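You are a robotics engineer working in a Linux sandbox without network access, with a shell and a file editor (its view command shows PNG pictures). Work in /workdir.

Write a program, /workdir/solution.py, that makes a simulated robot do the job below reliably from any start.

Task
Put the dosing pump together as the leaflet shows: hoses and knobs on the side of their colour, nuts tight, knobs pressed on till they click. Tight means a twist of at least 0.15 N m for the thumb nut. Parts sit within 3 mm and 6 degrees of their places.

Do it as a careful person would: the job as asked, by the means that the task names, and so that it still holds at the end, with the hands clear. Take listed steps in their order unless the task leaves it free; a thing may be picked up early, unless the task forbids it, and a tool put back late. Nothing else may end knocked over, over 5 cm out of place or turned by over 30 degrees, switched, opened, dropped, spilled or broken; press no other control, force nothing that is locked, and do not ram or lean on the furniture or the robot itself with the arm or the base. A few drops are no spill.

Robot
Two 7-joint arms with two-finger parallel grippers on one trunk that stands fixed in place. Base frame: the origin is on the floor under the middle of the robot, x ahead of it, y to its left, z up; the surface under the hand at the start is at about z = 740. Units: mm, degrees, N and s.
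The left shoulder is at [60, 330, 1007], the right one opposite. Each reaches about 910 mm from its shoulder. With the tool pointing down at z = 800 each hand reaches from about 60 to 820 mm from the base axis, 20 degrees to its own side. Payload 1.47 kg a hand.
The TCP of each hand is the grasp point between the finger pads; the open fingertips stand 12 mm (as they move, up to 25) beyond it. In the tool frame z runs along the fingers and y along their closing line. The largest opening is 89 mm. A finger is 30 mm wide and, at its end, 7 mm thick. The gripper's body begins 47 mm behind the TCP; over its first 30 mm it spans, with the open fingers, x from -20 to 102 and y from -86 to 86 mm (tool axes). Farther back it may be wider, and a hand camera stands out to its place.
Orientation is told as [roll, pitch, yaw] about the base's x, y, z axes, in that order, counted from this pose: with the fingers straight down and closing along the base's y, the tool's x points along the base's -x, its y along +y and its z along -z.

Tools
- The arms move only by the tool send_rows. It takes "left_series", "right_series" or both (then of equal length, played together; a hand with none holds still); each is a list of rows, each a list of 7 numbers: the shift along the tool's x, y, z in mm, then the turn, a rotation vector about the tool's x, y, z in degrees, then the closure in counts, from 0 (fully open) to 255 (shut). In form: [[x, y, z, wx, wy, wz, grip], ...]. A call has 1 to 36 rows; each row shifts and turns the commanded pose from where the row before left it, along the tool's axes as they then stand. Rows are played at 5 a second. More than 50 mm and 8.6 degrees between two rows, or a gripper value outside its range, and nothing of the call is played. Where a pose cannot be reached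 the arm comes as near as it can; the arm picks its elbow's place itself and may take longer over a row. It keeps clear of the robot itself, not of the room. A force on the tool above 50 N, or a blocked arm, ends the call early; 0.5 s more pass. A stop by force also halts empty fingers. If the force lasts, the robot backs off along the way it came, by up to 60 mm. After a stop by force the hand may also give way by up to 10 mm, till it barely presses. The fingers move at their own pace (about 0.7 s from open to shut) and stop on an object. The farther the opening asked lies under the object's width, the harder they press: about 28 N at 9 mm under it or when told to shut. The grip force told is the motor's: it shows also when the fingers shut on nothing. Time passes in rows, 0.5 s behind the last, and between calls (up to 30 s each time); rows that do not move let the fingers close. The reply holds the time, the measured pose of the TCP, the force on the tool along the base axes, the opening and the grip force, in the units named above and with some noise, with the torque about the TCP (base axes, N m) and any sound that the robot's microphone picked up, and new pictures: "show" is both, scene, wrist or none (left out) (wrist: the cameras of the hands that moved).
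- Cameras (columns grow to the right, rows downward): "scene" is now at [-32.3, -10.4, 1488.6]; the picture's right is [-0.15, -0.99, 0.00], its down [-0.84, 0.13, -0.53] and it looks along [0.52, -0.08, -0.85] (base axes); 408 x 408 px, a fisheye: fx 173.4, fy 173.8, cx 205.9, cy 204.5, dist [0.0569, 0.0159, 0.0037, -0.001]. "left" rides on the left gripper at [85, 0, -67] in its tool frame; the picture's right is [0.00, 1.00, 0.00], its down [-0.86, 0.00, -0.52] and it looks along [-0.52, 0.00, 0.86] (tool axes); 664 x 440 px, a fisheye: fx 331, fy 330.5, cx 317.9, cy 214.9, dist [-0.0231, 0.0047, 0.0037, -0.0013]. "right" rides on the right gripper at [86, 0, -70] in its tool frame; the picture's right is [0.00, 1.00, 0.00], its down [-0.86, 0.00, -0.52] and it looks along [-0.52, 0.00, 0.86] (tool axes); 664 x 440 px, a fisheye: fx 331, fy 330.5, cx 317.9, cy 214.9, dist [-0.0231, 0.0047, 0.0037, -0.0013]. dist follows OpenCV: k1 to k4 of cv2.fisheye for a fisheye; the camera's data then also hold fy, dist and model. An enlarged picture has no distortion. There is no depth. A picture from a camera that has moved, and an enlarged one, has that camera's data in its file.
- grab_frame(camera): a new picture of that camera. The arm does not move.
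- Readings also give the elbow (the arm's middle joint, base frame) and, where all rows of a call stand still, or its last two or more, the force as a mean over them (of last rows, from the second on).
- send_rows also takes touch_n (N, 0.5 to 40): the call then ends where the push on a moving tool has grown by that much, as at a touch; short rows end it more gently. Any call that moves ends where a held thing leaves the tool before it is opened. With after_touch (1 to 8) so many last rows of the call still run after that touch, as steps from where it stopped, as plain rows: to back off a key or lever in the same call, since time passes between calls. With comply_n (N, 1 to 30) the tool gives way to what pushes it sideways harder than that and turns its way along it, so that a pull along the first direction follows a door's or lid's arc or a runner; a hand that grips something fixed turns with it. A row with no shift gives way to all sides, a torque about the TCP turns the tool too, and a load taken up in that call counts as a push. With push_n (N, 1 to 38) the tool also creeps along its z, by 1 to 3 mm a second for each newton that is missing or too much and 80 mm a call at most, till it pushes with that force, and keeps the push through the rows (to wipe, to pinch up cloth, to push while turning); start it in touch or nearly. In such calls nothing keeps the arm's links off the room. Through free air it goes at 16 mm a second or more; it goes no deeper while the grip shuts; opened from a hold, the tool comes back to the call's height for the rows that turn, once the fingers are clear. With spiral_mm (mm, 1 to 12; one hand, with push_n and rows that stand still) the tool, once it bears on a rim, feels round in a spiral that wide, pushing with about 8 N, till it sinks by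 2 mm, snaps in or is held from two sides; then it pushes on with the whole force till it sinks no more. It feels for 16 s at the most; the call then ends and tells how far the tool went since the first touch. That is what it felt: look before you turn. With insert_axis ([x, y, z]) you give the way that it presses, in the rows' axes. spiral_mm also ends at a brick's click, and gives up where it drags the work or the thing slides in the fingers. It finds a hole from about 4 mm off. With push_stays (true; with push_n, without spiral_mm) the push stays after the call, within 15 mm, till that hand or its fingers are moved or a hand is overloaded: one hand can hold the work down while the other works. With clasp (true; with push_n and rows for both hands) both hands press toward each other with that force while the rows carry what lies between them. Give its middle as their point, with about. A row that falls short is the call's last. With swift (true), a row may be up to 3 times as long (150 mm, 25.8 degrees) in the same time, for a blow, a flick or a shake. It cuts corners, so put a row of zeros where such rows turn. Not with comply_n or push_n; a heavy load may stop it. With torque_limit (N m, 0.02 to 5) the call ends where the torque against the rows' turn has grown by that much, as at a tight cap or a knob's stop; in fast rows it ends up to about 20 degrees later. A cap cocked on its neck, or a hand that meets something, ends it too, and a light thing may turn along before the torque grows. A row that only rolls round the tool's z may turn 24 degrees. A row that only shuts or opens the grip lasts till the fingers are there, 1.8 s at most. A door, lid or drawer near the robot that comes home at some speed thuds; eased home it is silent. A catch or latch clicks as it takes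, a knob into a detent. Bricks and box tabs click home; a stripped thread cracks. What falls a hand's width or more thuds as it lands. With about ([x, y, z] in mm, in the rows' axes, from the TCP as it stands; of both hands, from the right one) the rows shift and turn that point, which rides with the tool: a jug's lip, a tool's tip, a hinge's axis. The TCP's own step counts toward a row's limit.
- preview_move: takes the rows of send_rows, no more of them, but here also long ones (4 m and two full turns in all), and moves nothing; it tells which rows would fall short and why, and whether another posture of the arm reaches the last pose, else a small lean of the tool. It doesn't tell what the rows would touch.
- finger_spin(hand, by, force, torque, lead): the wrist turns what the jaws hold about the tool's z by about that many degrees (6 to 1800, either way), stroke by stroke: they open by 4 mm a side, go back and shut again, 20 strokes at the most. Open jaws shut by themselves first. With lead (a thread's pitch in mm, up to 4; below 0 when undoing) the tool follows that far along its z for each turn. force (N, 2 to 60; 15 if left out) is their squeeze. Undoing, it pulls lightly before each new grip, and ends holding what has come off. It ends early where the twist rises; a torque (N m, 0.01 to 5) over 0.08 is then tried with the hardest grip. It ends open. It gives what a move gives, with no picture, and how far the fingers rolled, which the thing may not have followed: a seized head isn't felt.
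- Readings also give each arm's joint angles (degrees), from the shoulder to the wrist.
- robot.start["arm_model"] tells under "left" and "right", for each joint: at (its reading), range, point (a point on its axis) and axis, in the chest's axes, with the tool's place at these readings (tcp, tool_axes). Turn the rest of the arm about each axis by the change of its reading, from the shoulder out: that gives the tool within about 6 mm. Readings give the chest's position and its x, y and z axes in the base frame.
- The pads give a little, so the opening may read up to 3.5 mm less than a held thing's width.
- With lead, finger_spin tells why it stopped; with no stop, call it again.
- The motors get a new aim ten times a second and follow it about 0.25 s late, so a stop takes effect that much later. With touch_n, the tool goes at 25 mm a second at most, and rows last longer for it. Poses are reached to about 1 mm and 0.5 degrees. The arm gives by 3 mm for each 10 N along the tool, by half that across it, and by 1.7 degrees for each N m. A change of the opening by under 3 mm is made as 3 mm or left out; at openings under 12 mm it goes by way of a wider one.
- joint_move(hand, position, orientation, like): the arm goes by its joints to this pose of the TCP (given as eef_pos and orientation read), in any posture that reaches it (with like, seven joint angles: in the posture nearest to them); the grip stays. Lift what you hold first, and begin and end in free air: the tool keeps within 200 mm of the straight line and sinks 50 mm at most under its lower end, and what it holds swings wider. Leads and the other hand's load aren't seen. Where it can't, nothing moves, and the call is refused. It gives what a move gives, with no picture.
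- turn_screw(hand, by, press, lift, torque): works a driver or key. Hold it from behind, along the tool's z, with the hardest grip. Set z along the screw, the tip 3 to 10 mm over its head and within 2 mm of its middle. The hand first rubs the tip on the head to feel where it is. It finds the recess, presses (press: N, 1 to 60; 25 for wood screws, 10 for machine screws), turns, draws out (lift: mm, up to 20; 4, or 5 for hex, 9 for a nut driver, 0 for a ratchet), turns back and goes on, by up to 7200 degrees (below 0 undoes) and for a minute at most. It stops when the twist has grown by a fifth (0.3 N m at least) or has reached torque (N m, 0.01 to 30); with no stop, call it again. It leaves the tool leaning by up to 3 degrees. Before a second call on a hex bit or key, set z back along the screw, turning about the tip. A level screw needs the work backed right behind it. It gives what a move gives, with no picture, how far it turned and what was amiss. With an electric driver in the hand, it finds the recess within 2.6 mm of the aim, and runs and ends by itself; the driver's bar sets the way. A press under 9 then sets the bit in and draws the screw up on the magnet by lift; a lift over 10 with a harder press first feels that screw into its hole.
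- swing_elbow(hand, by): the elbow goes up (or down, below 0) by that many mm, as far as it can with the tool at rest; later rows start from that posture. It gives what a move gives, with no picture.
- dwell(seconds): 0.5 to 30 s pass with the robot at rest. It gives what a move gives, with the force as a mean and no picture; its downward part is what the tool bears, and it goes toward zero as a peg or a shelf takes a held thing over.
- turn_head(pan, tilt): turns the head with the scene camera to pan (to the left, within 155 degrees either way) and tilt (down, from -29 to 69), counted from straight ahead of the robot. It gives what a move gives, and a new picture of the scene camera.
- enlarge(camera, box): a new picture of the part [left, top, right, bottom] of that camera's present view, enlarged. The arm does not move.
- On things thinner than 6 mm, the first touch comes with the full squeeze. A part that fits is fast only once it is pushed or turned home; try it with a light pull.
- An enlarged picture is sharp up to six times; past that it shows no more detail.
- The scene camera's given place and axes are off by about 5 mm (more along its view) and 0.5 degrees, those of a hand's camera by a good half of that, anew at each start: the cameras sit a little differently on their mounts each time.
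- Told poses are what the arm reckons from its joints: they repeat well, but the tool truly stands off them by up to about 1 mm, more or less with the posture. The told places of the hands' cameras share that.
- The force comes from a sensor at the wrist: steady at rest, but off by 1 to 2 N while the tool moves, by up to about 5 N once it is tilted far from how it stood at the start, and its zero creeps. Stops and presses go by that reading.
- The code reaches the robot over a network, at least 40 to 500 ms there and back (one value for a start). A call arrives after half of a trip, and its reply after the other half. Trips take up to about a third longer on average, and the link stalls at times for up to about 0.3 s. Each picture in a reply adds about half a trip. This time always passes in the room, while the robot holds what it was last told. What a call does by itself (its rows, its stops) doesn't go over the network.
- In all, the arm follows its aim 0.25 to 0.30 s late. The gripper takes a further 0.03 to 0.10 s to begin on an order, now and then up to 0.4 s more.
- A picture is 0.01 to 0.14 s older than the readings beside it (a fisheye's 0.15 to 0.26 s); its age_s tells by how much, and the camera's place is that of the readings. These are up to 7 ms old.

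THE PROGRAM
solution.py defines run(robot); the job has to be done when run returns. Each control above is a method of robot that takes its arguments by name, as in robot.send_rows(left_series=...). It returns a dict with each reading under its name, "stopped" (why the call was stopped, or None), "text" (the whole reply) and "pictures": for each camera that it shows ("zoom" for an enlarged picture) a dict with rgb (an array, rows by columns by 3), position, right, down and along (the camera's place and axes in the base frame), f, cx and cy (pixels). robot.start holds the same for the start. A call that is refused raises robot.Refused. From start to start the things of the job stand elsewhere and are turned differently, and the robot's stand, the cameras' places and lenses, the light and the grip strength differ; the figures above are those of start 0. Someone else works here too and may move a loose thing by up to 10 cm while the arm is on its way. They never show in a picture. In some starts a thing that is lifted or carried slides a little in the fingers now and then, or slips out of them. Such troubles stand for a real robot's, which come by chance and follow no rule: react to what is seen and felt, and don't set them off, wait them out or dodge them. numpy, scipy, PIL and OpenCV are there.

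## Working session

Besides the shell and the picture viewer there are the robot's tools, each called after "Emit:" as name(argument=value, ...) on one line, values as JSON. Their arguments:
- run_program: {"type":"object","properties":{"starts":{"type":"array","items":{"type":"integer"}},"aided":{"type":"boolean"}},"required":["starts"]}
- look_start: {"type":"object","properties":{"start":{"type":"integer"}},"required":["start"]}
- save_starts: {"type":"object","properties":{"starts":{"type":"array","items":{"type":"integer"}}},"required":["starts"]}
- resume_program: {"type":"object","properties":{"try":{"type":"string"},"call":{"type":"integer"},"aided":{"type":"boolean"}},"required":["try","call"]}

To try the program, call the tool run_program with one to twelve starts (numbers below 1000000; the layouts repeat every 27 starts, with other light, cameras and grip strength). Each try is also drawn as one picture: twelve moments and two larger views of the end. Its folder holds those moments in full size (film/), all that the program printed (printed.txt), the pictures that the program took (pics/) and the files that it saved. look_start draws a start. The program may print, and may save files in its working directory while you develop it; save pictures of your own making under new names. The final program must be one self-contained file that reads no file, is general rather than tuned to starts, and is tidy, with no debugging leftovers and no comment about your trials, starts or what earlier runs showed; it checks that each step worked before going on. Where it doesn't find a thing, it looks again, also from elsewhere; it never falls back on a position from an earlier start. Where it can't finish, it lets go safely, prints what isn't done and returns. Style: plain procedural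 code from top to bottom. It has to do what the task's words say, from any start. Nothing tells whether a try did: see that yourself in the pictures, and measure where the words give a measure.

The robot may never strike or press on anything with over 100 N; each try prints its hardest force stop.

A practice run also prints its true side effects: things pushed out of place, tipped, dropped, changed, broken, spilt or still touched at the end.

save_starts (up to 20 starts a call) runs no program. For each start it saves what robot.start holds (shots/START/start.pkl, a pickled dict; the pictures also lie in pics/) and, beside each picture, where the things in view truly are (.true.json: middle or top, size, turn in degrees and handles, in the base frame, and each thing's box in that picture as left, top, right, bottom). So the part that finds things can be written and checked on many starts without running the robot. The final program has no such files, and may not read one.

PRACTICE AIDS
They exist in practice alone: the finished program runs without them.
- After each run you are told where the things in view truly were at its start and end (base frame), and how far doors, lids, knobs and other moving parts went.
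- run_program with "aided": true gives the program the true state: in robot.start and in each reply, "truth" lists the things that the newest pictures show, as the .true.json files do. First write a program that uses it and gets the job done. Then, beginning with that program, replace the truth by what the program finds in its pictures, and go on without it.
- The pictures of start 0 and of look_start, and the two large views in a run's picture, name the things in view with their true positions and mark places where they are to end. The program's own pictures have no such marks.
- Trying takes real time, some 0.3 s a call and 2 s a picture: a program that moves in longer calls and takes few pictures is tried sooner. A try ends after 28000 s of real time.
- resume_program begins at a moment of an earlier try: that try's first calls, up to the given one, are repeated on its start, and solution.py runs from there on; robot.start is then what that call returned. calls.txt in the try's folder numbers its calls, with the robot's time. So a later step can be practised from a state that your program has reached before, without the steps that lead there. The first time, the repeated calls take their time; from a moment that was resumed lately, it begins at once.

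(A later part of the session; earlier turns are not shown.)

Emit:
run_program(starts=[180,182,184,185,186,187,188,189,190,196,197,201])

```text
start 180: the program ran to its end; ended at 942 s after 479 calls; force stops 0; side effects: none; picture: runs/037_start180/film.png
truly, at the start (base frame, mm): dosing pump middle [697.0, -44.0, 792.0], turned -103.0 degrees; pump rotor middle [611.0, 189.0, 756.0], turned -98.0 degrees; pump roller middle [600.0, 256.0, 753.0], turned -98.0 degrees; pump roller middle [649.0, 249.0, 753.0], turned -98.0 degrees; yellow pump hose middle [729.0, 188.0, 755.0], turned -98.0 degrees; pump cover middle [747.0, 302.0, 765.0], turned -98.0 degrees; pump rotor middle [615.0, -250.0, 756.0], turned -90.0 degrees; pump roller middle [595.0, -315.0, 753.0], turned -90.0 degrees; pump roller middle [645.0, -315.0, 753.0], turned -90.0 degrees; blue pump hose middle [732.0, -265.0, 755.0], turned -90.0 degrees; pump cover middle [735.0, -380.0, 765.0], turned -90.0 degrees; thumb nut middle [611.0, 305.0, 750.0], turned -98.0 degrees; yellow speed knob middle [653.0, 350.0, 753.0], turned -98.0 degrees; thumb nut middle [600.0, -365.0, 750.0], turned -90.0 degrees; blue speed knob middle [635.0, -415.0, 753.0], turned -90.0 degrees; spray rose middle [640.0, -655.0, 754.0], turned -90.0 degrees
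truly, at the end (base frame, mm): dosing pump middle [641.0, -27.0, 792.0], turned -104.0 degrees; pump rotor middle [685.0, 24.0, 804.0], turned 75.0 degrees; pump roller middle [689.0, 37.0, 804.0], turned -22.0 degrees; pump roller middle [682.0, 10.0, 804.0], turned 158.0 degrees; yellow pump hose middle [673.0, 27.0, 803.0], turned -104.0 degrees; pump cover middle [689.0, 23.0, 813.0], turned -104.0 degrees; pump rotor middle [656.0, -92.0, 804.0], turned -104.0 degrees; pump roller middle [659.0, -78.0, 804.0], turned -14.0 degrees; pump roller middle [653.0, -105.0, 804.0], turned 166.0 degrees; blue pump hose middle [643.0, -89.0, 803.0], turned -104.0 degrees; pump cover middle [660.0, -93.0, 813.0], turned -104.0 degrees; thumb nut middle [685.0, 24.0, 840.0], turned -166.0 degrees; yellow speed knob middle [587.0, 14.0, 801.0], turned -142.0 degrees; thumb nut middle [656.0, -92.0, 840.0], turned -68.0 degrees; blue speed knob middle [574.0, -38.0, 801.0], turned -54.0 degrees; spray rose middle [640.0, -655.0, 754.0], turned -90.0 degrees
A roller could not be taken where it was last seen.
The pump is put together.

start 182: the program ran to its end; ended at 911 s after 459 calls; force stops 0; side effects: none; picture: runs/037_start182/film.png
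truly, at the start (base frame, mm): dosing pump middle [510.0, -88.0, 792.0], turned -82.0 degrees; pump rotor middle [519.0, 127.0, 756.0], turned -92.0 degrees; pump roller middle [501.0, 192.0, 753.0], turned -92.0 degrees; pump roller middle [551.0, 191.0, 753.0], turned -92.0 degrees; yellow pump hose middle [637.0, 138.0, 755.0], turned -92.0 degrees; pump cover middle [643.0, 253.0, 765.0], turned -92.0 degrees; pump rotor middle [510.0, -308.0, 756.0], turned -85.0 degrees; pump roller middle [496.0, -375.0, 753.0], turned -85.0 degrees; pump roller middle [546.0, -370.0, 753.0], turned -85.0 degrees; blue pump hose middle [628.0, -312.0, 755.0], turned -85.0 degrees; pump cover middle [642.0, -426.0, 765.0], turned -85.0 degrees; thumb nut middle [508.0, 242.0, 750.0], turned -92.0 degrees; yellow speed knob middle [544.0, 291.0, 753.0], turned -92.0 degrees; thumb nut middle [506.0, -424.0, 750.0], turned -85.0 degrees; blue speed knob middle [546.0, -471.0, 753.0], turned -85.0 degrees; brown rinse aid tray middle [582.0, -377.0, 746.0], turned -85.0 degrees
truly, at the end (base frame, mm): dosing pump middle [509.0, -89.0, 792.0], turned -83.0 degrees; pump rotor middle [531.0, -26.0, 804.0], turned -83.0 degrees; pump roller middle [544.0, -132.0, 804.0], turned -34.0 degrees; pump roller middle [533.0, -41.0, 804.0], turned -178.0 degrees; yellow pump hose middle [518.0, -28.0, 803.0], turned -83.0 degrees; pump cover middle [536.0, -26.0, 813.0], turned -83.0 degrees; pump rotor middle [546.0, -145.0, 804.0], turned 97.0 degrees; pump roller middle [529.0, -13.0, 804.0], turned 12.0 degrees; pump roller middle [548.0, -158.0, 804.0], turned -166.0 degrees; blue pump hose middle [534.0, -146.0, 803.0], turned -83.0 degrees; pump cover middle [552.0, -144.0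, 813.0], turned -83.0 degrees; thumb nut middle [531.0, -26.0, 840.0], turned -109.0 degrees; yellow speed knob middle [444.0, -70.0, 801.0], turned -155.0 degrees; thumb nut middle [546.0, -145.0, 840.0], turned -64.0 degrees; blue speed knob middle [451.0, -124.0, 801.0], turned -65.0 degrees; brown rinse aid tray middle [582.0, -377.0, 746.0], turned -85.0 degrees
A roller could not be taken where it was last seen.
The pump is put together.

start 184: the program ran to its end; ended at 956 s after 463 calls; force stops 0; side effects: none; picture: runs/037_start184/film.png
truly, at the start (base frame, mm): dosing pump middle [567.0, 51.0, 792.0], turned 76.0 degrees; pump rotor middle [561.0, 281.0, 756.0], turned -94.0 degrees; pump roller middle [545.0, 347.0, 753.0], turned -94.0 degrees; pump roller middle [595.0, 344.0, 753.0], turned -94.0 degrees; yellow pump hose middle [679.0, 288.0, 755.0], turned -94.0 degrees; pump cover middle [689.0, 403.0, 765.0], turned -94.0 degrees; pump rotor middle [565.0, -150.0, 756.0], turned -90.0 degrees; pump roller middle [545.0, -215.0, 753.0], turned -90.0 degrees; pump roller middle [595.0, -215.0, 753.0], turned -90.0 degrees; blue pump hose middle [682.0, -165.0, 755.0], turned -90.0 degrees; pump cover middle [685.0, -280.0, 765.0], turned -90.0 degrees; thumb nut middle [553.0, 397.0, 750.0], turned -94.0 degrees; yellow speed knob middle [592.0, 444.0, 753.0], turned -94.0 degrees; thumb nut middle [550.0, -265.0, 750.0], turned -90.0 degrees; blue speed knob middle [585.0, -315.0, 753.0], turned -90.0 degrees; brown detergent tray middle [631.0, 352.0, 746.0], turned -94.0 degrees
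truly, at the end (base frame, mm): dosing pump middle [562.0, 49.0, 792.0], turned 75.0 degrees; pump rotor middle [519.0, -2.0, 804.0], turned -104.0 degrees; pump roller middle [516.0, -15.0, 804.0], turned 160.0 degrees; pump roller middle [544.0, 101.0, 804.0], turned 165.0 degrees; yellow pump hose middle [531.0, -5.0, 803.0], turned 75.0 degrees; pump cover middle [514.0, 1.0, 813.0], turned 73.0 degrees; pump rotor middle [549.0, 114.0, 804.0], turned 72.0 degrees; pump roller middle [522.0, 11.0, 804.0], turned -36.0 degrees; pump roller middle [553.0, 128.0, 804.0], turned -35.0 degrees; blue pump hose middle [561.0, 111.0, 803.0], turned 75.0 degrees; pump cover middle [544.0, 116.0, 813.0], turned 75.0 degrees; thumb nut middle [518.0, -2.0, 840.0], turned -133.0 degrees; yellow speed knob middle [616.0, 7.0, 801.0], turned -138.0 degrees; thumb nut middle [548.0, 114.0, 840.0], turned -47.0 degrees; blue speed knob middle [629.0, 59.0, 801.0], turned -73.0 degrees; spray rose middle [590.0, -555.0, 754.0], turned -90.0 degrees
A rotor could not be taken where it was last seen.
The pump is put together.

start 185: the program ran to its end; ended at 928 s after 452 calls; force stops 0; side effects: none; picture: runs/037_start185/film.png
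truly, at the start (base frame, mm): dosing pump middle [592.0, 7.0, 792.0], turned -56.0 degrees; pump rotor middle [577.0, 235.0, 756.0], turned -84.0 degrees; pump roller middle [550.0, 298.0, 753.0], turned -84.0 degrees; pump roller middle [600.0, 303.0, 753.0], turned -84.0 degrees; yellow pump hose middle [692.0, 262.0, 755.0], turned -84.0 degrees; pump cover middle [683.0, 376.0, 765.0], turned -84.0 degrees; pump rotor middle [565.0, -200.0, 756.0], turned -90.0 degrees; pump roller middle [545.0, -265.0, 753.0], turned -90.0 degrees; pump roller middle [595.0, -265.0, 753.0], turned -90.0 degrees; blue pump hose middle [682.0, -215.0, 755.0], turned -90.0 degrees; pump cover middle [685.0, -330.0, 765.0], turned -90.0 degrees; thumb nut middle [551.0, 348.0, 750.0], turned -84.0 degrees; yellow speed knob middle [580.0, 401.0, 753.0], turned -84.0 degrees; thumb nut middle [550.0, -315.0, 750.0], turned -90.0 degrees; blue speed knob middle [585.0, -365.0, 753.0], turned -90.0 degrees; brown detergent tray middle [634.0, 316.0, 746.0], turned -84.0 degrees
truly, at the end (base frame, mm): dosing pump middle [590.0, 8.0, 792.0], turned -56.0 degrees; pump rotor middle [582.0, 74.0, 804.0], turned -56.0 degrees; pump roller middle [589.0, 62.0, 804.0], turned -139.0 degrees; pump roller middle [574.0, 85.0, 804.0], turned -140.0 degrees; yellow pump hose middle [571.0, 67.0, 803.0], turned -56.0 degrees; pump cover middle [585.0, 77.0, 813.0], turned -56.0 degrees; pump rotor middle [649.0, -25.0, 804.0], turned -56.0 degrees; pump roller middle [657.0, -36.0, 804.0], turned -146.0 degrees; pump roller middle [641.0, -13.0, 804.0], turned 34.0 degrees; blue pump hose middle [639.0, -32.0, 803.0], turned -56.0 degrees; pump cover middle [653.0, -23.0, 813.0],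 turned -56.0 degrees; thumb nut middle [581.0, 74.0, 840.0], turned -130.0 degrees; yellow speed knob middle [524.0, -5.0, 801.0], turned -115.0 degrees; thumb nut middle [649.0, -25.0, 840.0], turned -62.0 degrees; blue speed knob middle [554.0, -49.0, 801.0], turned -46.0 degrees; spray rose middle [590.0, -605.0, 754.0], turned -90.0 degrees
The pump is put together.

start 186: the program ran to its end; ended at 883 s after 450 calls; force stops 0; side effects: none; picture: runs/037_start186/film.png
truly, at the start (base frame, mm): dosing pump middle [565.0, 2.0, 792.0], turned 27.0 degrees; pump rotor middle [578.0, 228.0, 756.0], turned -84.0 degrees; pump roller middle [551.0, 291.0, 753.0], turned -84.0 degrees; pump roller middle [601.0, 296.0, 753.0], turned -84.0 degrees; yellow pump hose middle [693.0, 256.0, 755.0], turned -84.0 degrees; pump cover middle [683.0, 371.0, 765.0], turned -84.0 degrees; pump rotor middle [565.0, -215.0, 756.0], turned -85.0 degrees; pump roller middle [551.0, -281.0, 753.0], turned -85.0 degrees; pump roller middle [601.0, -276.0, 753.0], turned -85.0 degrees; blue pump hose middle [683.0, -218.0, 755.0], turned -85.0 degrees; pump cover middle [697.0, -333.0, 765.0], turned -85.0 degrees; thumb nut middle [550.0, 341.0, 750.0], turned -84.0 degrees; yellow speed knob middle [580.0, 394.0, 753.0], turned -84.0 degrees; thumb nut middle [561.0, -331.0, 750.0], turned -85.0 degrees; blue speed knob middle [600.0, -377.0, 753.0], turned -85.0 degrees; brown detergent tray middle [634.0, 310.0, 746.0], turned -84.0 degrees
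truly, at the end (base frame, mm): dosing pump middle [565.0, 3.0, 792.0], turned 27.0 degrees; pump rotor middle [605.0, 56.0, 804.0], turned 27.0 degrees; pump roller middle [485.0, -3.0, 804.0], turned 123.0 degrees; pump roller middle [617.0, 63.0, 804.0], turned -57.0 degrees; yellow pump hose middle [503.0, -9.0, 803.0], turned 27.0 degrees; pump cover middle [603.0, 61.0, 813.0], turned 26.0 degrees; pump rotor middle [498.0, 2.0, 804.0], turned -154.0 degrees; pump roller middle [510.0, 9.0, 804.0], turned -57.0 degrees; pump roller middle [593.0, 50.0, 804.0], turned -58.0 degrees; blue pump hose middle [610.0, 45.0, 803.0], turned 27.0 degrees; pump cover middle [495.0, 7.0, 813.0], turned 27.0 degrees; thumb nut middle [605.0, 57.0, 840.0], turned -133.0 degrees; yellow speed knob middle [568.0, -65.0, 801.0], turned -117.0 degrees; thumb nut middle [497.0, 3.0, 840.0], turned -47.0 degrees; blue speed knob middle [617.0, -40.0, 801.0], turned -37.0 degrees; spray rose middle [590.0, -605.0, 754.0], turned -90.0 degrees
The pump is put together.

start 187: the program ran to its end; ended at 745 s after 461 calls; force stops 0; side effects: none; picture: runs/037_start187/film.png
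truly, at the start (base frame, mm): dosing pump middle [669.0, 69.0, 792.0], turned 31.0 degrees; pump rotor middle [665.0, 270.0, 756.0], turned -90.0 degrees; pump roller middle [645.0, 335.0, 753.0], turned -90.0 degrees; pump roller middle [695.0, 335.0, 753.0], turned -90.0 degrees; yellow pump hose middle [782.0, 285.0, 755.0], turned -90.0 degrees; pump cover middle [785.0, 400.0, 765.0], turned -90.0 degrees; pump rotor middle [670.0, -155.0, 756.0], turned -93.0 degrees; pump roller middle [646.0, -219.0, 753.0], turned -93.0 degrees; pump roller middle [696.0, -222.0, 753.0], turned -93.0 degrees; blue pump hose middle [786.0, -177.0, 755.0], turned -93.0 degrees; pump cover middle [782.0, -292.0, 765.0], turned -93.0 degrees; thumb nut middle [650.0, 385.0, 750.0], turned -90.0 degrees; yellow speed knob middle [685.0, 435.0, 753.0], turned -90.0 degrees; thumb nut middle [648.0, -269.0, 750.0], turned -93.0 degrees; blue speed knob middle [680.0, -321.0, 753.0], turned -93.0 degrees; spray rose middle [690.0, -555.0, 754.0], turned -90.0 degrees
truly, at the end (base frame, mm): dosing pump middle [584.0, 37.0, 792.0], turned 31.0 degrees; pump rotor middle [620.0, 93.0, 804.0], turned 31.0 degrees; pump roller middle [608.0, 86.0, 804.0], turned 121.0 degrees; pump roller middle [632.0, 101.0, 804.0], turned -34.0 degrees; yellow pump hose middle [523.0, 21.0, 803.0], turned 31.0 degrees; pump cover middle [644.0, 346.0, 765.0], turned -94.0 degrees; pump rotor middle [517.0, 32.0, 804.0], turned -147.0 degrees; pump roller middle [528.0, 40.0, 804.0], turned -84.0 degrees; pump roller middle [505.0, 25.0, 804.0], turned -63.0 degrees; blue pump hose middle [627.0, 83.0, 803.0], turned 31.0 degrees; pump cover middle [514.0, 35.0, 813.0], turned 31.0 degrees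; thumb nut middle [650.0, 385.0, 750.0], turned -90.0 degrees; thumb nut middle [648.0, -269.0, 750.0], turned -93.0 degrees; blue speed knob middle [680.0, -321.0, 753.0], turned -93.0 degrees; spray rose middle [690.0, -555.0, 754.0], turned -90.0 degrees; swirl ring middle [690.0, -630.0, 754.0], turned -90.0 degrees
A cover slipped out of the fingers.
A cover could not be taken where it was last seen.
A cover could not be taken where it was last seen.
A cover could not be taken where it was last seen.
A cover could not be taken where it was last seen.
Stopped: no hand can bring a cover to its seat. Not fitted: cover, nut, nut, knob, knob

start 188: the program ran to its end; ended at 1059 s after 448 calls; force stops 0; side effects: none; picture: runs/037_start188/film.png
truly, at the start (base frame, mm): dosing pump middle [572.0, -108.0, 792.0], turned -87.0 degrees; pump rotor middle [515.0, 120.0, 756.0], turned -90.0 degrees; pump roller middle [495.0, 185.0, 753.0], turned -90.0 degrees; pump roller middle [545.0, 185.0, 753.0], turned -90.0 degrees; yellow pump hose middle [632.0, 135.0, 755.0], turned -90.0 degrees; pump cover middle [635.0, 250.0, 765.0], turned -90.0 degrees; pump rotor middle [515.0, -300.0, 756.0], turned -90.0 degrees; pump roller middle [495.0, -365.0, 753.0], turned -90.0 degrees; pump roller middle [545.0, -365.0, 753.0], turned -90.0 degrees; blue pump hose middle [632.0, -315.0, 755.0], turned -90.0 degrees; pump cover middle [635.0, -430.0, 765.0], turned -90.0 degrees; thumb nut middle [500.0, 235.0, 750.0], turned -90.0 degrees; yellow speed knob middle [535.0, 285.0, 753.0], turned -90.0 degrees; thumb nut middle [500.0, -415.0, 750.0], turned -90.0 degrees; blue speed knob middle [535.0, -465.0, 753.0], turned -90.0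 degrees; brown rinse aid tray middle [580.0, -375.0, 746.0], turned -90.0 degrees
truly, at the end (base frame, mm): dosing pump middle [569.0, -108.0, 792.0], turned -86.0 degrees; pump rotor middle [595.0, -46.0, 804.0], turned -86.0 degrees; pump roller middle [605.0, -179.0, 804.0], turned 122.0 degrees; pump roller middle [597.0, -61.0, 804.0], turned -155.0 degrees; yellow pump hose middle [583.0, -47.0, 803.0], turned -86.0 degrees; pump cover middle [600.0, -45.0, 813.0], turned -85.0 degrees; pump rotor middle [603.0, -165.0, 804.0], turned 95.0 degrees; pump roller middle [595.0, -32.0, 804.0], turned 3.0 degrees; pump roller middle [602.0, -151.0, 804.0], turned 3.0 degrees; blue pump hose middle [591.0, -166.0, 803.0], turned -86.0 degrees; pump cover middle [608.0, -165.0, 813.0], turned -86.0 degrees; thumb nut middle [595.0, -46.0, 840.0], turned -112.0 degrees; yellow speed knob middle [506.0, -85.0, 801.0], turned -116.0 degrees; thumb nut middle [603.0, -166.0, 840.0], turned -72.0 degrees; blue speed knob middle [509.0, -139.0, 801.0], turned -77.0 degrees; brown rinse aid tray middle [580.0, -375.0, 746.0], turned -90.0 degrees
The pump is put together.

start 189: the program ran to its end; ended at 1031 s after 463 calls; force stops 0; side effects: none; picture: runs/037_start189/film.png
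truly, at the start (base frame, mm): dosing pump middle [592.0, 54.0, 792.0], turned -157.0 degrees; pump rotor middle [527.0, 258.0, 756.0], turned -84.0 degrees; pump roller middle [500.0, 321.0, 753.0], turned -84.0 degrees; pump roller middle [550.0, 326.0, 753.0], turned -84.0 degrees; yellow pump hose middle [642.0, 285.0, 755.0], turned -84.0 degrees; pump cover middle [633.0, 399.0, 765.0], turned -84.0 degrees; pump rotor middle [515.0, -150.0, 756.0], turned -90.0 degrees; pump roller middle [495.0, -215.0, 753.0], turned -90.0 degrees; pump roller middle [545.0, -215.0, 753.0], turned -90.0 degrees; blue pump hose middle [632.0, -165.0, 755.0], turned -90.0 degrees; pump cover middle [635.0, -280.0, 765.0], turned -90.0 degrees; thumb nut middle [500.0, 371.0, 750.0], turned -84.0 degrees; yellow speed knob middle [530.0, 424.0, 753.0], turned -84.0 degrees; thumb nut middle [500.0, -265.0, 750.0], turned -90.0 degrees; blue speed knob middle [535.0, -315.0, 753.0], turned -90.0 degrees; brown detergent tray middle [584.0, 339.0, 746.0], turned -84.0 degrees
truly, at the end (base frame, mm): dosing pump middle [589.0, 54.0, 792.0], turned -156.0 degrees; pump rotor middle [656.0, 50.0, 804.0], turned 24.0 degrees; pump roller middle [669.0, 56.0, 804.0], turned -60.0 degrees; pump roller middle [644.0, 45.0, 804.0], turned 120.0 degrees; yellow pump hose middle [651.0, 62.0, 803.0], turned -156.0 degrees; pump cover middle [658.0, 45.0, 813.0], turned -156.0 degrees; pump rotor middle [547.0, 2.0, 804.0], turned -156.0 degrees; pump roller middle [560.0, 9.0, 804.0], turned -88.0 degrees; pump roller middle [534.0, -3.0, 804.0], turned -87.0 degrees; blue pump hose middle [542.0, 14.0, 803.0], turned -156.0 degrees; pump cover middle [548.0, -2.0, 813.0], turned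 -157.0 degrees; thumb nut middle [656.0, 50.0, 840.0], turned -114.0 degrees; yellow speed knob middle [589.0, 121.0, 801.0], turned -119.0 degrees; thumb nut middle [547.0, 2.0, 840.0], turned -96.0 degrees; blue speed knob middle [540.0, 99.0, 801.0], turned -64.0 degrees; spray rose middle [540.0, -555.0, 754.0], turned -90.0 degrees
A cover could not be taken where it was last seen.
The pump is put together.

start 190: the program ran to its end; ended at 1042 s after 459 calls; force stops 0; side effects: none; picture: runs/037_start190/film.png
truly, at the start (base frame, mm): dosing pump middle [578.0, -50.0, 792.0], turned -14.0 degrees; pump rotor middle [565.0, 170.0, 756.0], turned -90.0 degrees; pump roller middle [545.0, 235.0, 753.0], turned -90.0 degrees; pump roller middle [595.0, 235.0, 753.0], turned -90.0 degrees; yellow pump hose middle [682.0, 185.0, 755.0], turned -90.0 degrees; pump cover middle [685.0, 300.0, 765.0], turned -90.0 degrees; pump rotor middle [571.0, -265.0, 756.0], turned -88.0 degrees; pump roller middle [553.0, -331.0, 753.0], turned -88.0 degrees; pump roller middle [603.0, -329.0, 753.0], turned -88.0 degrees; blue pump hose middle [689.0, -277.0, 755.0], turned -88.0 degrees; pump cover middle [695.0, -391.0, 765.0], turned -88.0 degrees; thumb nut middle [550.0, 285.0, 750.0], turned -90.0 degrees; yellow speed knob middle [585.0, 335.0, 753.0], turned -90.0 degrees; thumb nut middle [560.0, -381.0, 750.0], turned -88.0 degrees; blue speed knob middle [596.0, -430.0, 753.0], turned -88.0 degrees; brown rinse aid tray middle [638.0, -338.0, 746.0], turned -88.0 degrees
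truly, at the end (base frame, mm): dosing pump middle [578.0, -50.0, 792.0], turned -14.0 degrees; pump rotor middle [528.0, -6.0, 804.0], turned -14.0 degrees; pump roller middle [542.0, -10.0, 804.0], turned -83.0 degrees; pump roller middle [630.0, -33.0, 804.0], turned -104.0 degrees; yellow pump hose middle [524.0, -18.0, 803.0], turned -14.0 degrees; pump cover middle [528.0, -2.0, 813.0], turned -15.0 degrees; pump rotor middle [643.0, -36.0, 804.0], turned 166.0 degrees; pump roller middle [514.0, -3.0, 804.0], turned 78.0 degrees; pump roller middle [657.0, -40.0, 804.0], turned -102.0 degrees; blue pump hose middle [641.0, -48.0, 803.0], turned -14.0 degrees; pump cover middle [645.0, -30.0, 813.0], turned -14.0 degrees; thumb nut middle [527.0, -6.0, 840.0], turned -136.0 degrees; yellow speed knob middle [537.0, -104.0, 801.0], turned -124.0 degrees; thumb nut middle [644.0, -36.0, 840.0], turned -60.0 degrees; blue speed knob middle [589.0, -117.0, 801.0], turned -83.0 degrees; spray rose middle [590.0, -655.0, 754.0], turned -90.0 degrees
A rotor could not be taken where it was last seen.
The pump is put together.

start 196: the program ran to its end; ended at 1027 s after 467 calls; force stops 0; side effects: none; picture: runs/037_start196/film.png
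truly, at the start (base frame, mm): dosing pump middle [664.0, -85.0, 792.0], turned 102.0 degrees; pump rotor middle [615.0, 120.0, 756.0], turned -90.0 degrees; pump roller middle [595.0, 185.0, 753.0], turned -90.0 degrees; pump roller middle [645.0, 185.0, 753.0], turned -90.0 degrees; yellow pump hose middle [732.0, 135.0, 755.0], turned -90.0 degrees; pump cover middle [735.0, 250.0, 765.0], turned -90.0 degrees; pump rotor middle [615.0, -315.0, 756.0], turned -85.0 degrees; pump roller middle [601.0, -382.0, 753.0], turned -85.0 degrees; pump roller middle [650.0, -377.0, 753.0], turned -85.0 degrees; blue pump hose middle [733.0, -320.0, 755.0], turned -85.0 degrees; pump cover middle [746.0, -434.0, 765.0], turned -85.0 degrees; thumb nut middle [600.0, 235.0, 750.0], turned -90.0 degrees; yellow speed knob middle [635.0, 285.0, 753.0], turned -90.0 degrees; thumb nut middle [610.0, -431.0, 750.0], turned -85.0 degrees; blue speed knob middle [649.0, -478.0, 753.0], turned -85.0 degrees
truly, at the end (base frame, mm): dosing pump middle [632.0, -87.0, 792.0], turned 103.0 degrees; pump rotor middle [590.0, -36.0, 804.0], turned 103.0 degrees; pump roller middle [587.0, -22.0, 804.0], turned 34.0 degrees; pump roller middle [593.0, -50.0, 804.0], turned -146.0 degrees; yellow pump hose middle [628.0, -149.0, 803.0], turned 103.0 degrees; pump cover middle [585.0, -37.0, 813.0], turned 103.0 degrees; pump rotor middle [617.0, -153.0, 804.0], turned -77.0 degrees; pump roller middle [613.0, -140.0, 804.0], turned 17.0 degrees; pump roller middle [620.0, -167.0, 804.0], turned -162.0 degrees; blue pump hose middle [602.0, -33.0, 803.0], turned 103.0 degrees; pump cover middle [611.0, -154.0, 813.0], turned 102.0 degrees; thumb nut middle [589.0, -36.0, 840.0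], turned -141.0 degrees; yellow speed knob middle [698.0, -100.0, 801.0], turned -126.0 degrees; thumb nut middle [616.0, -153.0, 840.0], turned -76.0 degrees; blue speed knob middle [686.0, -47.0, 801.0], turned -22.0 degrees; spray rose middle [640.0, -705.0, 754.0], turned -90.0 degrees
The pump is put together.

start 197: the program ran to its end; ended at 970 s after 484 calls; force stops 0; side effects: none; picture: runs/037_start197/film.png
truly, at the start (base frame, mm): dosing pump middle [686.0, -145.0, 792.0], turned -88.0 degrees; pump rotor middle [617.0, 80.0, 756.0], turned -91.0 degrees; pump roller middle [598.0, 145.0, 753.0], turned -91.0 degrees; pump roller middle [648.0, 144.0, 753.0], turned -91.0 degrees; yellow pump hose middle [735.0, 93.0, 755.0], turned -91.0 degrees; pump cover middle [739.0, 208.0, 765.0], turned -91.0 degrees; pump rotor middle [615.0, -350.0, 756.0], turned -90.0 degrees; pump roller middle [595.0, -415.0, 753.0], turned -90.0 degrees; pump roller middle [645.0, -415.0, 753.0], turned -90.0 degrees; blue pump hose middle [732.0, -365.0, 755.0], turned -90.0 degrees; pump cover middle [735.0, -480.0, 765.0], turned -90.0 degrees; thumb nut middle [604.0, 195.0, 750.0], turned -91.0 degrees; yellow speed knob middle [640.0, 245.0, 753.0], turned -91.0 degrees; thumb nut middle [600.0, -465.0, 750.0], turned -90.0 degrees; blue speed knob middle [635.0, -515.0, 753.0], turned -90.0 degrees; brown detergent tray middle [684.0, 154.0, 746.0], turned -91.0 degrees
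truly, at the end (base frame, mm): dosing pump middle [612.0, -136.0, 792.0], turned -85.0 degrees; pump rotor middle [648.0, -192.0, 804.0], turned -84.0 degrees; pump roller middle [638.0, -88.0, 804.0], turned 3.0 degrees; pump roller middle [636.0, -60.0, 804.0], turned 29.0 degrees; yellow pump hose middle [624.0, -75.0, 803.0], turned -85.0 degrees; pump cover middle [642.0, -73.0, 813.0], turned -85.0 degrees; pump rotor middle [637.0, -74.0, 804.0], turned 95.0 degrees; pump roller middle [649.0, -206.0, 804.0], turned -175.0 degrees; pump roller middle [647.0, -179.0, 804.0], turned -30.0 degrees; blue pump hose middle [635.0, -194.0, 803.0], turned -85.0 degrees; pump cover middle [653.0, -192.0, 813.0], turned -85.0 degrees; thumb nut middle [636.0, -73.0, 840.0], turned -110.0 degrees; yellow speed knob middle [548.0, -115.0, 801.0], turned -116.0 degrees; thumb nut middle [647.0, -193.0, 840.0], turned -73.0 degrees; blue speed knob middle [553.0, -168.0, 801.0], turned -89.0 degrees; brown rinse aid tray middle [680.0, -425.0, 746.0], turned -90.0 degrees
The pump is put together.

start 201: the program ran to its end; ended at 991 s after 492 calls; force stops 0; side effects: none; picture: runs/037_start201/film.png
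truly, at the start (base frame, mm): dosing pump middle [733.0, -89.0, 792.0], turned -92.0 degrees; pump rotor middle [665.0, 120.0, 756.0], turned -90.0 degrees; pump roller middle [645.0, 185.0, 753.0], turned -90.0 degrees; pump roller middle [695.0, 185.0, 753.0], turned -90.0 degrees; yellow pump hose middle [782.0, 135.0, 755.0], turned -90.0 degrees; pump cover middle [785.0, 250.0, 765.0], turned -90.0 degrees; pump rotor middle [667.0, -309.0, 756.0], turned -86.0 degrees; blue pump hose middle [786.0, -315.0, 755.0], turned -86.0 degrees; pump cover middle [797.0, -429.0, 765.0], turned -86.0 degrees; thumb nut middle [650.0, 235.0, 750.0], turned -90.0 degrees; yellow speed knob middle [685.0, 285.0, 753.0], turned -90.0 degrees; thumb nut middle [661.0, -425.0, 750.0], turned -86.0 degrees; blue speed knob middle [700.0, -472.0, 753.0], turned -86.0 degrees
truly, at the end (base frame, mm): dosing pump middle [622.0, -83.0, 792.0], turned -92.0 degrees; pump rotor middle [654.0, -25.0, 804.0], turned -92.0 degrees; pump roller middle [655.0, -11.0, 804.0], turned 19.0 degrees; pump roller middle [654.0, -39.0, 804.0], turned -162.0 degrees; yellow pump hose middle [642.0, -24.0, 803.0], turned -92.0 degrees; pump cover middle [659.0, -25.0, 813.0], turned -92.0 degrees; pump rotor middle [650.0, -144.0, 804.0], turned 88.0 degrees; pump roller middle [650.0, -131.0, 804.0], turned 2.0 degrees; pump roller middle [649.0, -158.0, 804.0], turned -158.0 degrees; blue pump hose middle [637.0, -144.0, 803.0], turned -92.0 degrees; pump cover middle [654.0, -144.0, 813.0], turned -90.0 degrees; thumb nut middle [654.0, -24.0, 840.0], turned -137.0 degrees; yellow speed knob middle [561.0, -54.0, 801.0], turned -123.0 degrees; thumb nut middle [650.0, -144.0, 840.0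], turned -91.0 degrees; blue speed knob middle [559.0, -108.0, 801.0], turned -58.0 degrees
A rotor could not be taken where it was last seen.
The pump is put together.
```

View /workdir/runs/037_start187/film.png

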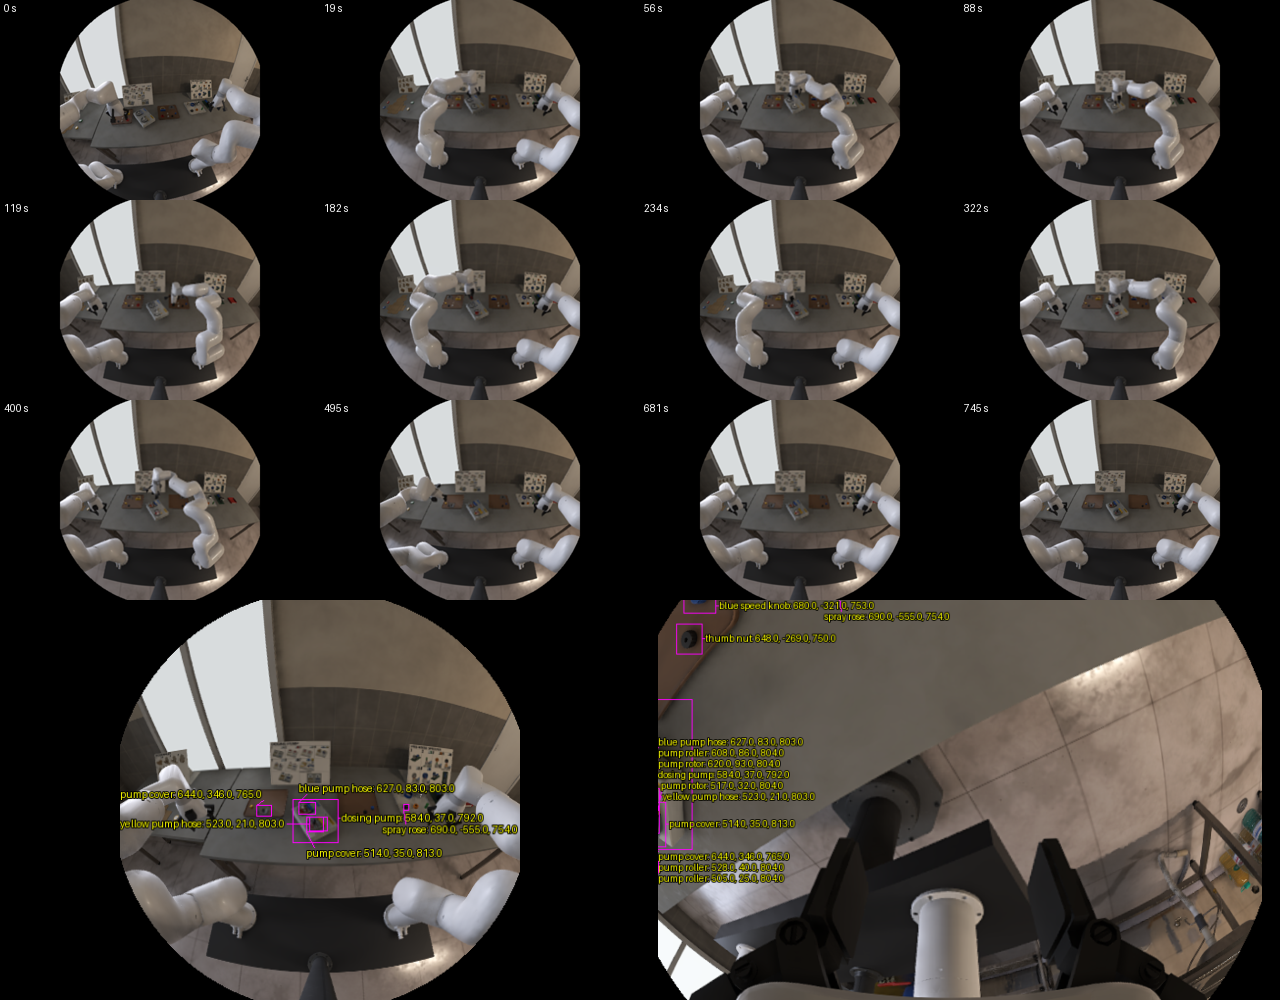

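```bash
cd /workdir; tail -150 runs/037_start187/calls.txt | cut -c1-200; ls runs/037_start187/pics | tail -60 | tr '\n' ' '
```

```text
312 501.2 s enlarge
313 504.1 s joint_move
314 505.0 s send_rows
315 505.2 s enlarge
316 509.3 s joint_move
317 511.8 s joint_move
318 513.8 s send_rows
319 514.0 s enlarge
320 517.1 s joint_move
321 518.1 s send_rows
322 518.3 s enlarge
323 521.2 s joint_move
324 524.5 s joint_move
325 525.5 s send_rows
326 525.7 s enlarge
327 528.7 s joint_move
328 530.0 s send_rows
329 530.2 s enlarge
330 532.7 s joint_move
331 534.3 s send_rows
332 534.5 s enlarge
333 537.3 s joint_move
334 538.3 s send_rows
335 538.6 s enlarge
336 541.9 s joint_move
337 542.9 s send_rows
338 543.1 s enlarge
339 546.0 s joint_move
340 547.0 s send_rows
341 547.2 s enlarge
342 550.3 s joint_move
343 551.3 s send_rows
344 551.5 s enlarge
345 554.9 s joint_move
346 557.4 s joint_move
347 559.2 s send_rows
348 559.4 s enlarge
349 562.6 s joint_move
350 563.6 s send_rows
351 563.8 s enlarge
352 567.5 s joint_move
353 570.0 s joint_move
354 571.0 s send_rows
355 571.2 s enlarge
356 574.1 s joint_move
357 575.1 s send_rows
358 575.3 s enlarge
359 578.8 s joint_move
360 579.7 s send_rows
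361 580.0 s enlarge
362 583.9 s joint_move
363 585.6 s send_rows
364 585.8 s enlarge
365 588.6 s joint_move
366 589.6 s send_rows
367 589.8 s enlarge
368 593.4 s joint_move
369 596.6 s joint_move
370 598.4 s send_rows
371 598.6 s enlarge
372 601.7 s joint_move
373 602.6 s send_rows
374 602.9 s enlarge
375 606.5 s joint_move
376 609.0 s joint_move
377 610.0 s send_rows
378 610.2 s enlarge
379 613.0 s joint_move
380 614.4 s send_rows
381 614.6 s enlarge
382 617.4 s joint_move
383 618.8 s send_rows
384 619.0 s enlarge
385 621.9 s joint_move
386 622.9 s send_rows
387 623.1 s enlarge
388 627.0 s joint_move
389 628.7 s send_rows
390 628.9 s enlarge
391 631.9 s joint_move
392 632.8 s send_rows
393 633.1 s enlarge
394 636.2 s joint_move
395 637.2 s send_rows
396 637.4 s enlarge
397 641.8 s joint_move
398 644.4 s joint_move
399 646.1 s send_rows
400 646.4 s enlarge
401 649.5 s joint_move
402 650.5 s send_rows
403 650.7 s enlarge
404 654.2 s joint_move
405 656.7 s joint_move
406 657.6 s send_rows
407 657.9 s enlarge
408 660.6 s joint_move
409 661.6 s send_rows
410 661.8 s enlarge
411 665.4 s joint_move
412 666.3 s send_rows
413 666.6 s enlarge
414 670.7 s joint_move
415 672.4 s send_rows
416 672.6 s enlarge
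417 675.7 s joint_move
418 676.6 s send_rows
419 676.9 s enlarge
420 681.0 s joint_move
421 684.2 s joint_move
422 685.2 s send_rows
423 685.4 s enlarge
424 688.8 s joint_move
425 689.8 s send_rows
426 690.0 s enlarge
427 694.0 s joint_move
428 696.5 s joint_move
429 697.5 s send_rows
430 697.7 s enlarge
431 700.6 s joint_move
432 701.5 s send_rows
433 701.7 s enlarge
434 705.7 s joint_move
435 708.3 s joint_move
436 709.6 s send_rows
437 709.9 s enlarge
438 711.2 s send_rows
439 713.4 s send_rows
440 713.6 s enlarge
441 716.7 s send_rows
442 717.8 s send_rows
443 718.0 s enlarge
444 719.6 s send_rows
445 721.3 s send_rows
446 724.2 s joint_move
447 725.8 s send_rows
448 726.0 s enlarge
449 726.4 s enlarge
450 728.5 s send_rows
451 729.4 s send_rows
452 733.8 s send_rows
453 734.8 s send_rows
454 736.0 s send_rows
455 737.4 s send_rows
456 738.5 s send_rows
457 739.9 s send_rows
458 740.1 s enlarge
459 740.7 s enlarge
460 742.1 s send_rows
461 744.8 s joint_move
405_zoom.json 405_zoom.png 408_zoom.json 408_zoom.png 411_zoom.json 411_zoom.png 415_zoom.json 415_zoom.png 418_zoom.json 418_zoom.png 422_zoom.json 422_zoom.png 426_zoom.json 426_zoom.png 429_zoom.json 429_zoom.png 432_zoom.json 432_zoom.png 435_zoom.json 435_zoom.png 438_zoom.json 438_zoom.png 441_zoom.json 441_zoom.png 446_zoom.json 446_zoom.png 449_zoom.json 449_zoom.png 453_zoom.json 453_zoom.png 456_zoom.json 456_zoom.png 459_zoom.json 459_zoom.png 462_zoom.json 462_zoom.png 465_zoom.json 465_zoom.png 470_zoom.json 470_zoom.png 473_zoom.json 473_zoom.png 477_zoom.json 477_zoom.png 480_zoom.json 480_zoom.png 484_zoom.json 484_zoom.png 487_zoom.json 487_zoom.png 491_zoom.json 491_zoom.png 496_zoom.json 496_zoom.png 497_zoom.json 497_zoom.png 506_zoom.json 506_zoom.png 507_zoom.json 507_zoom.png 
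```

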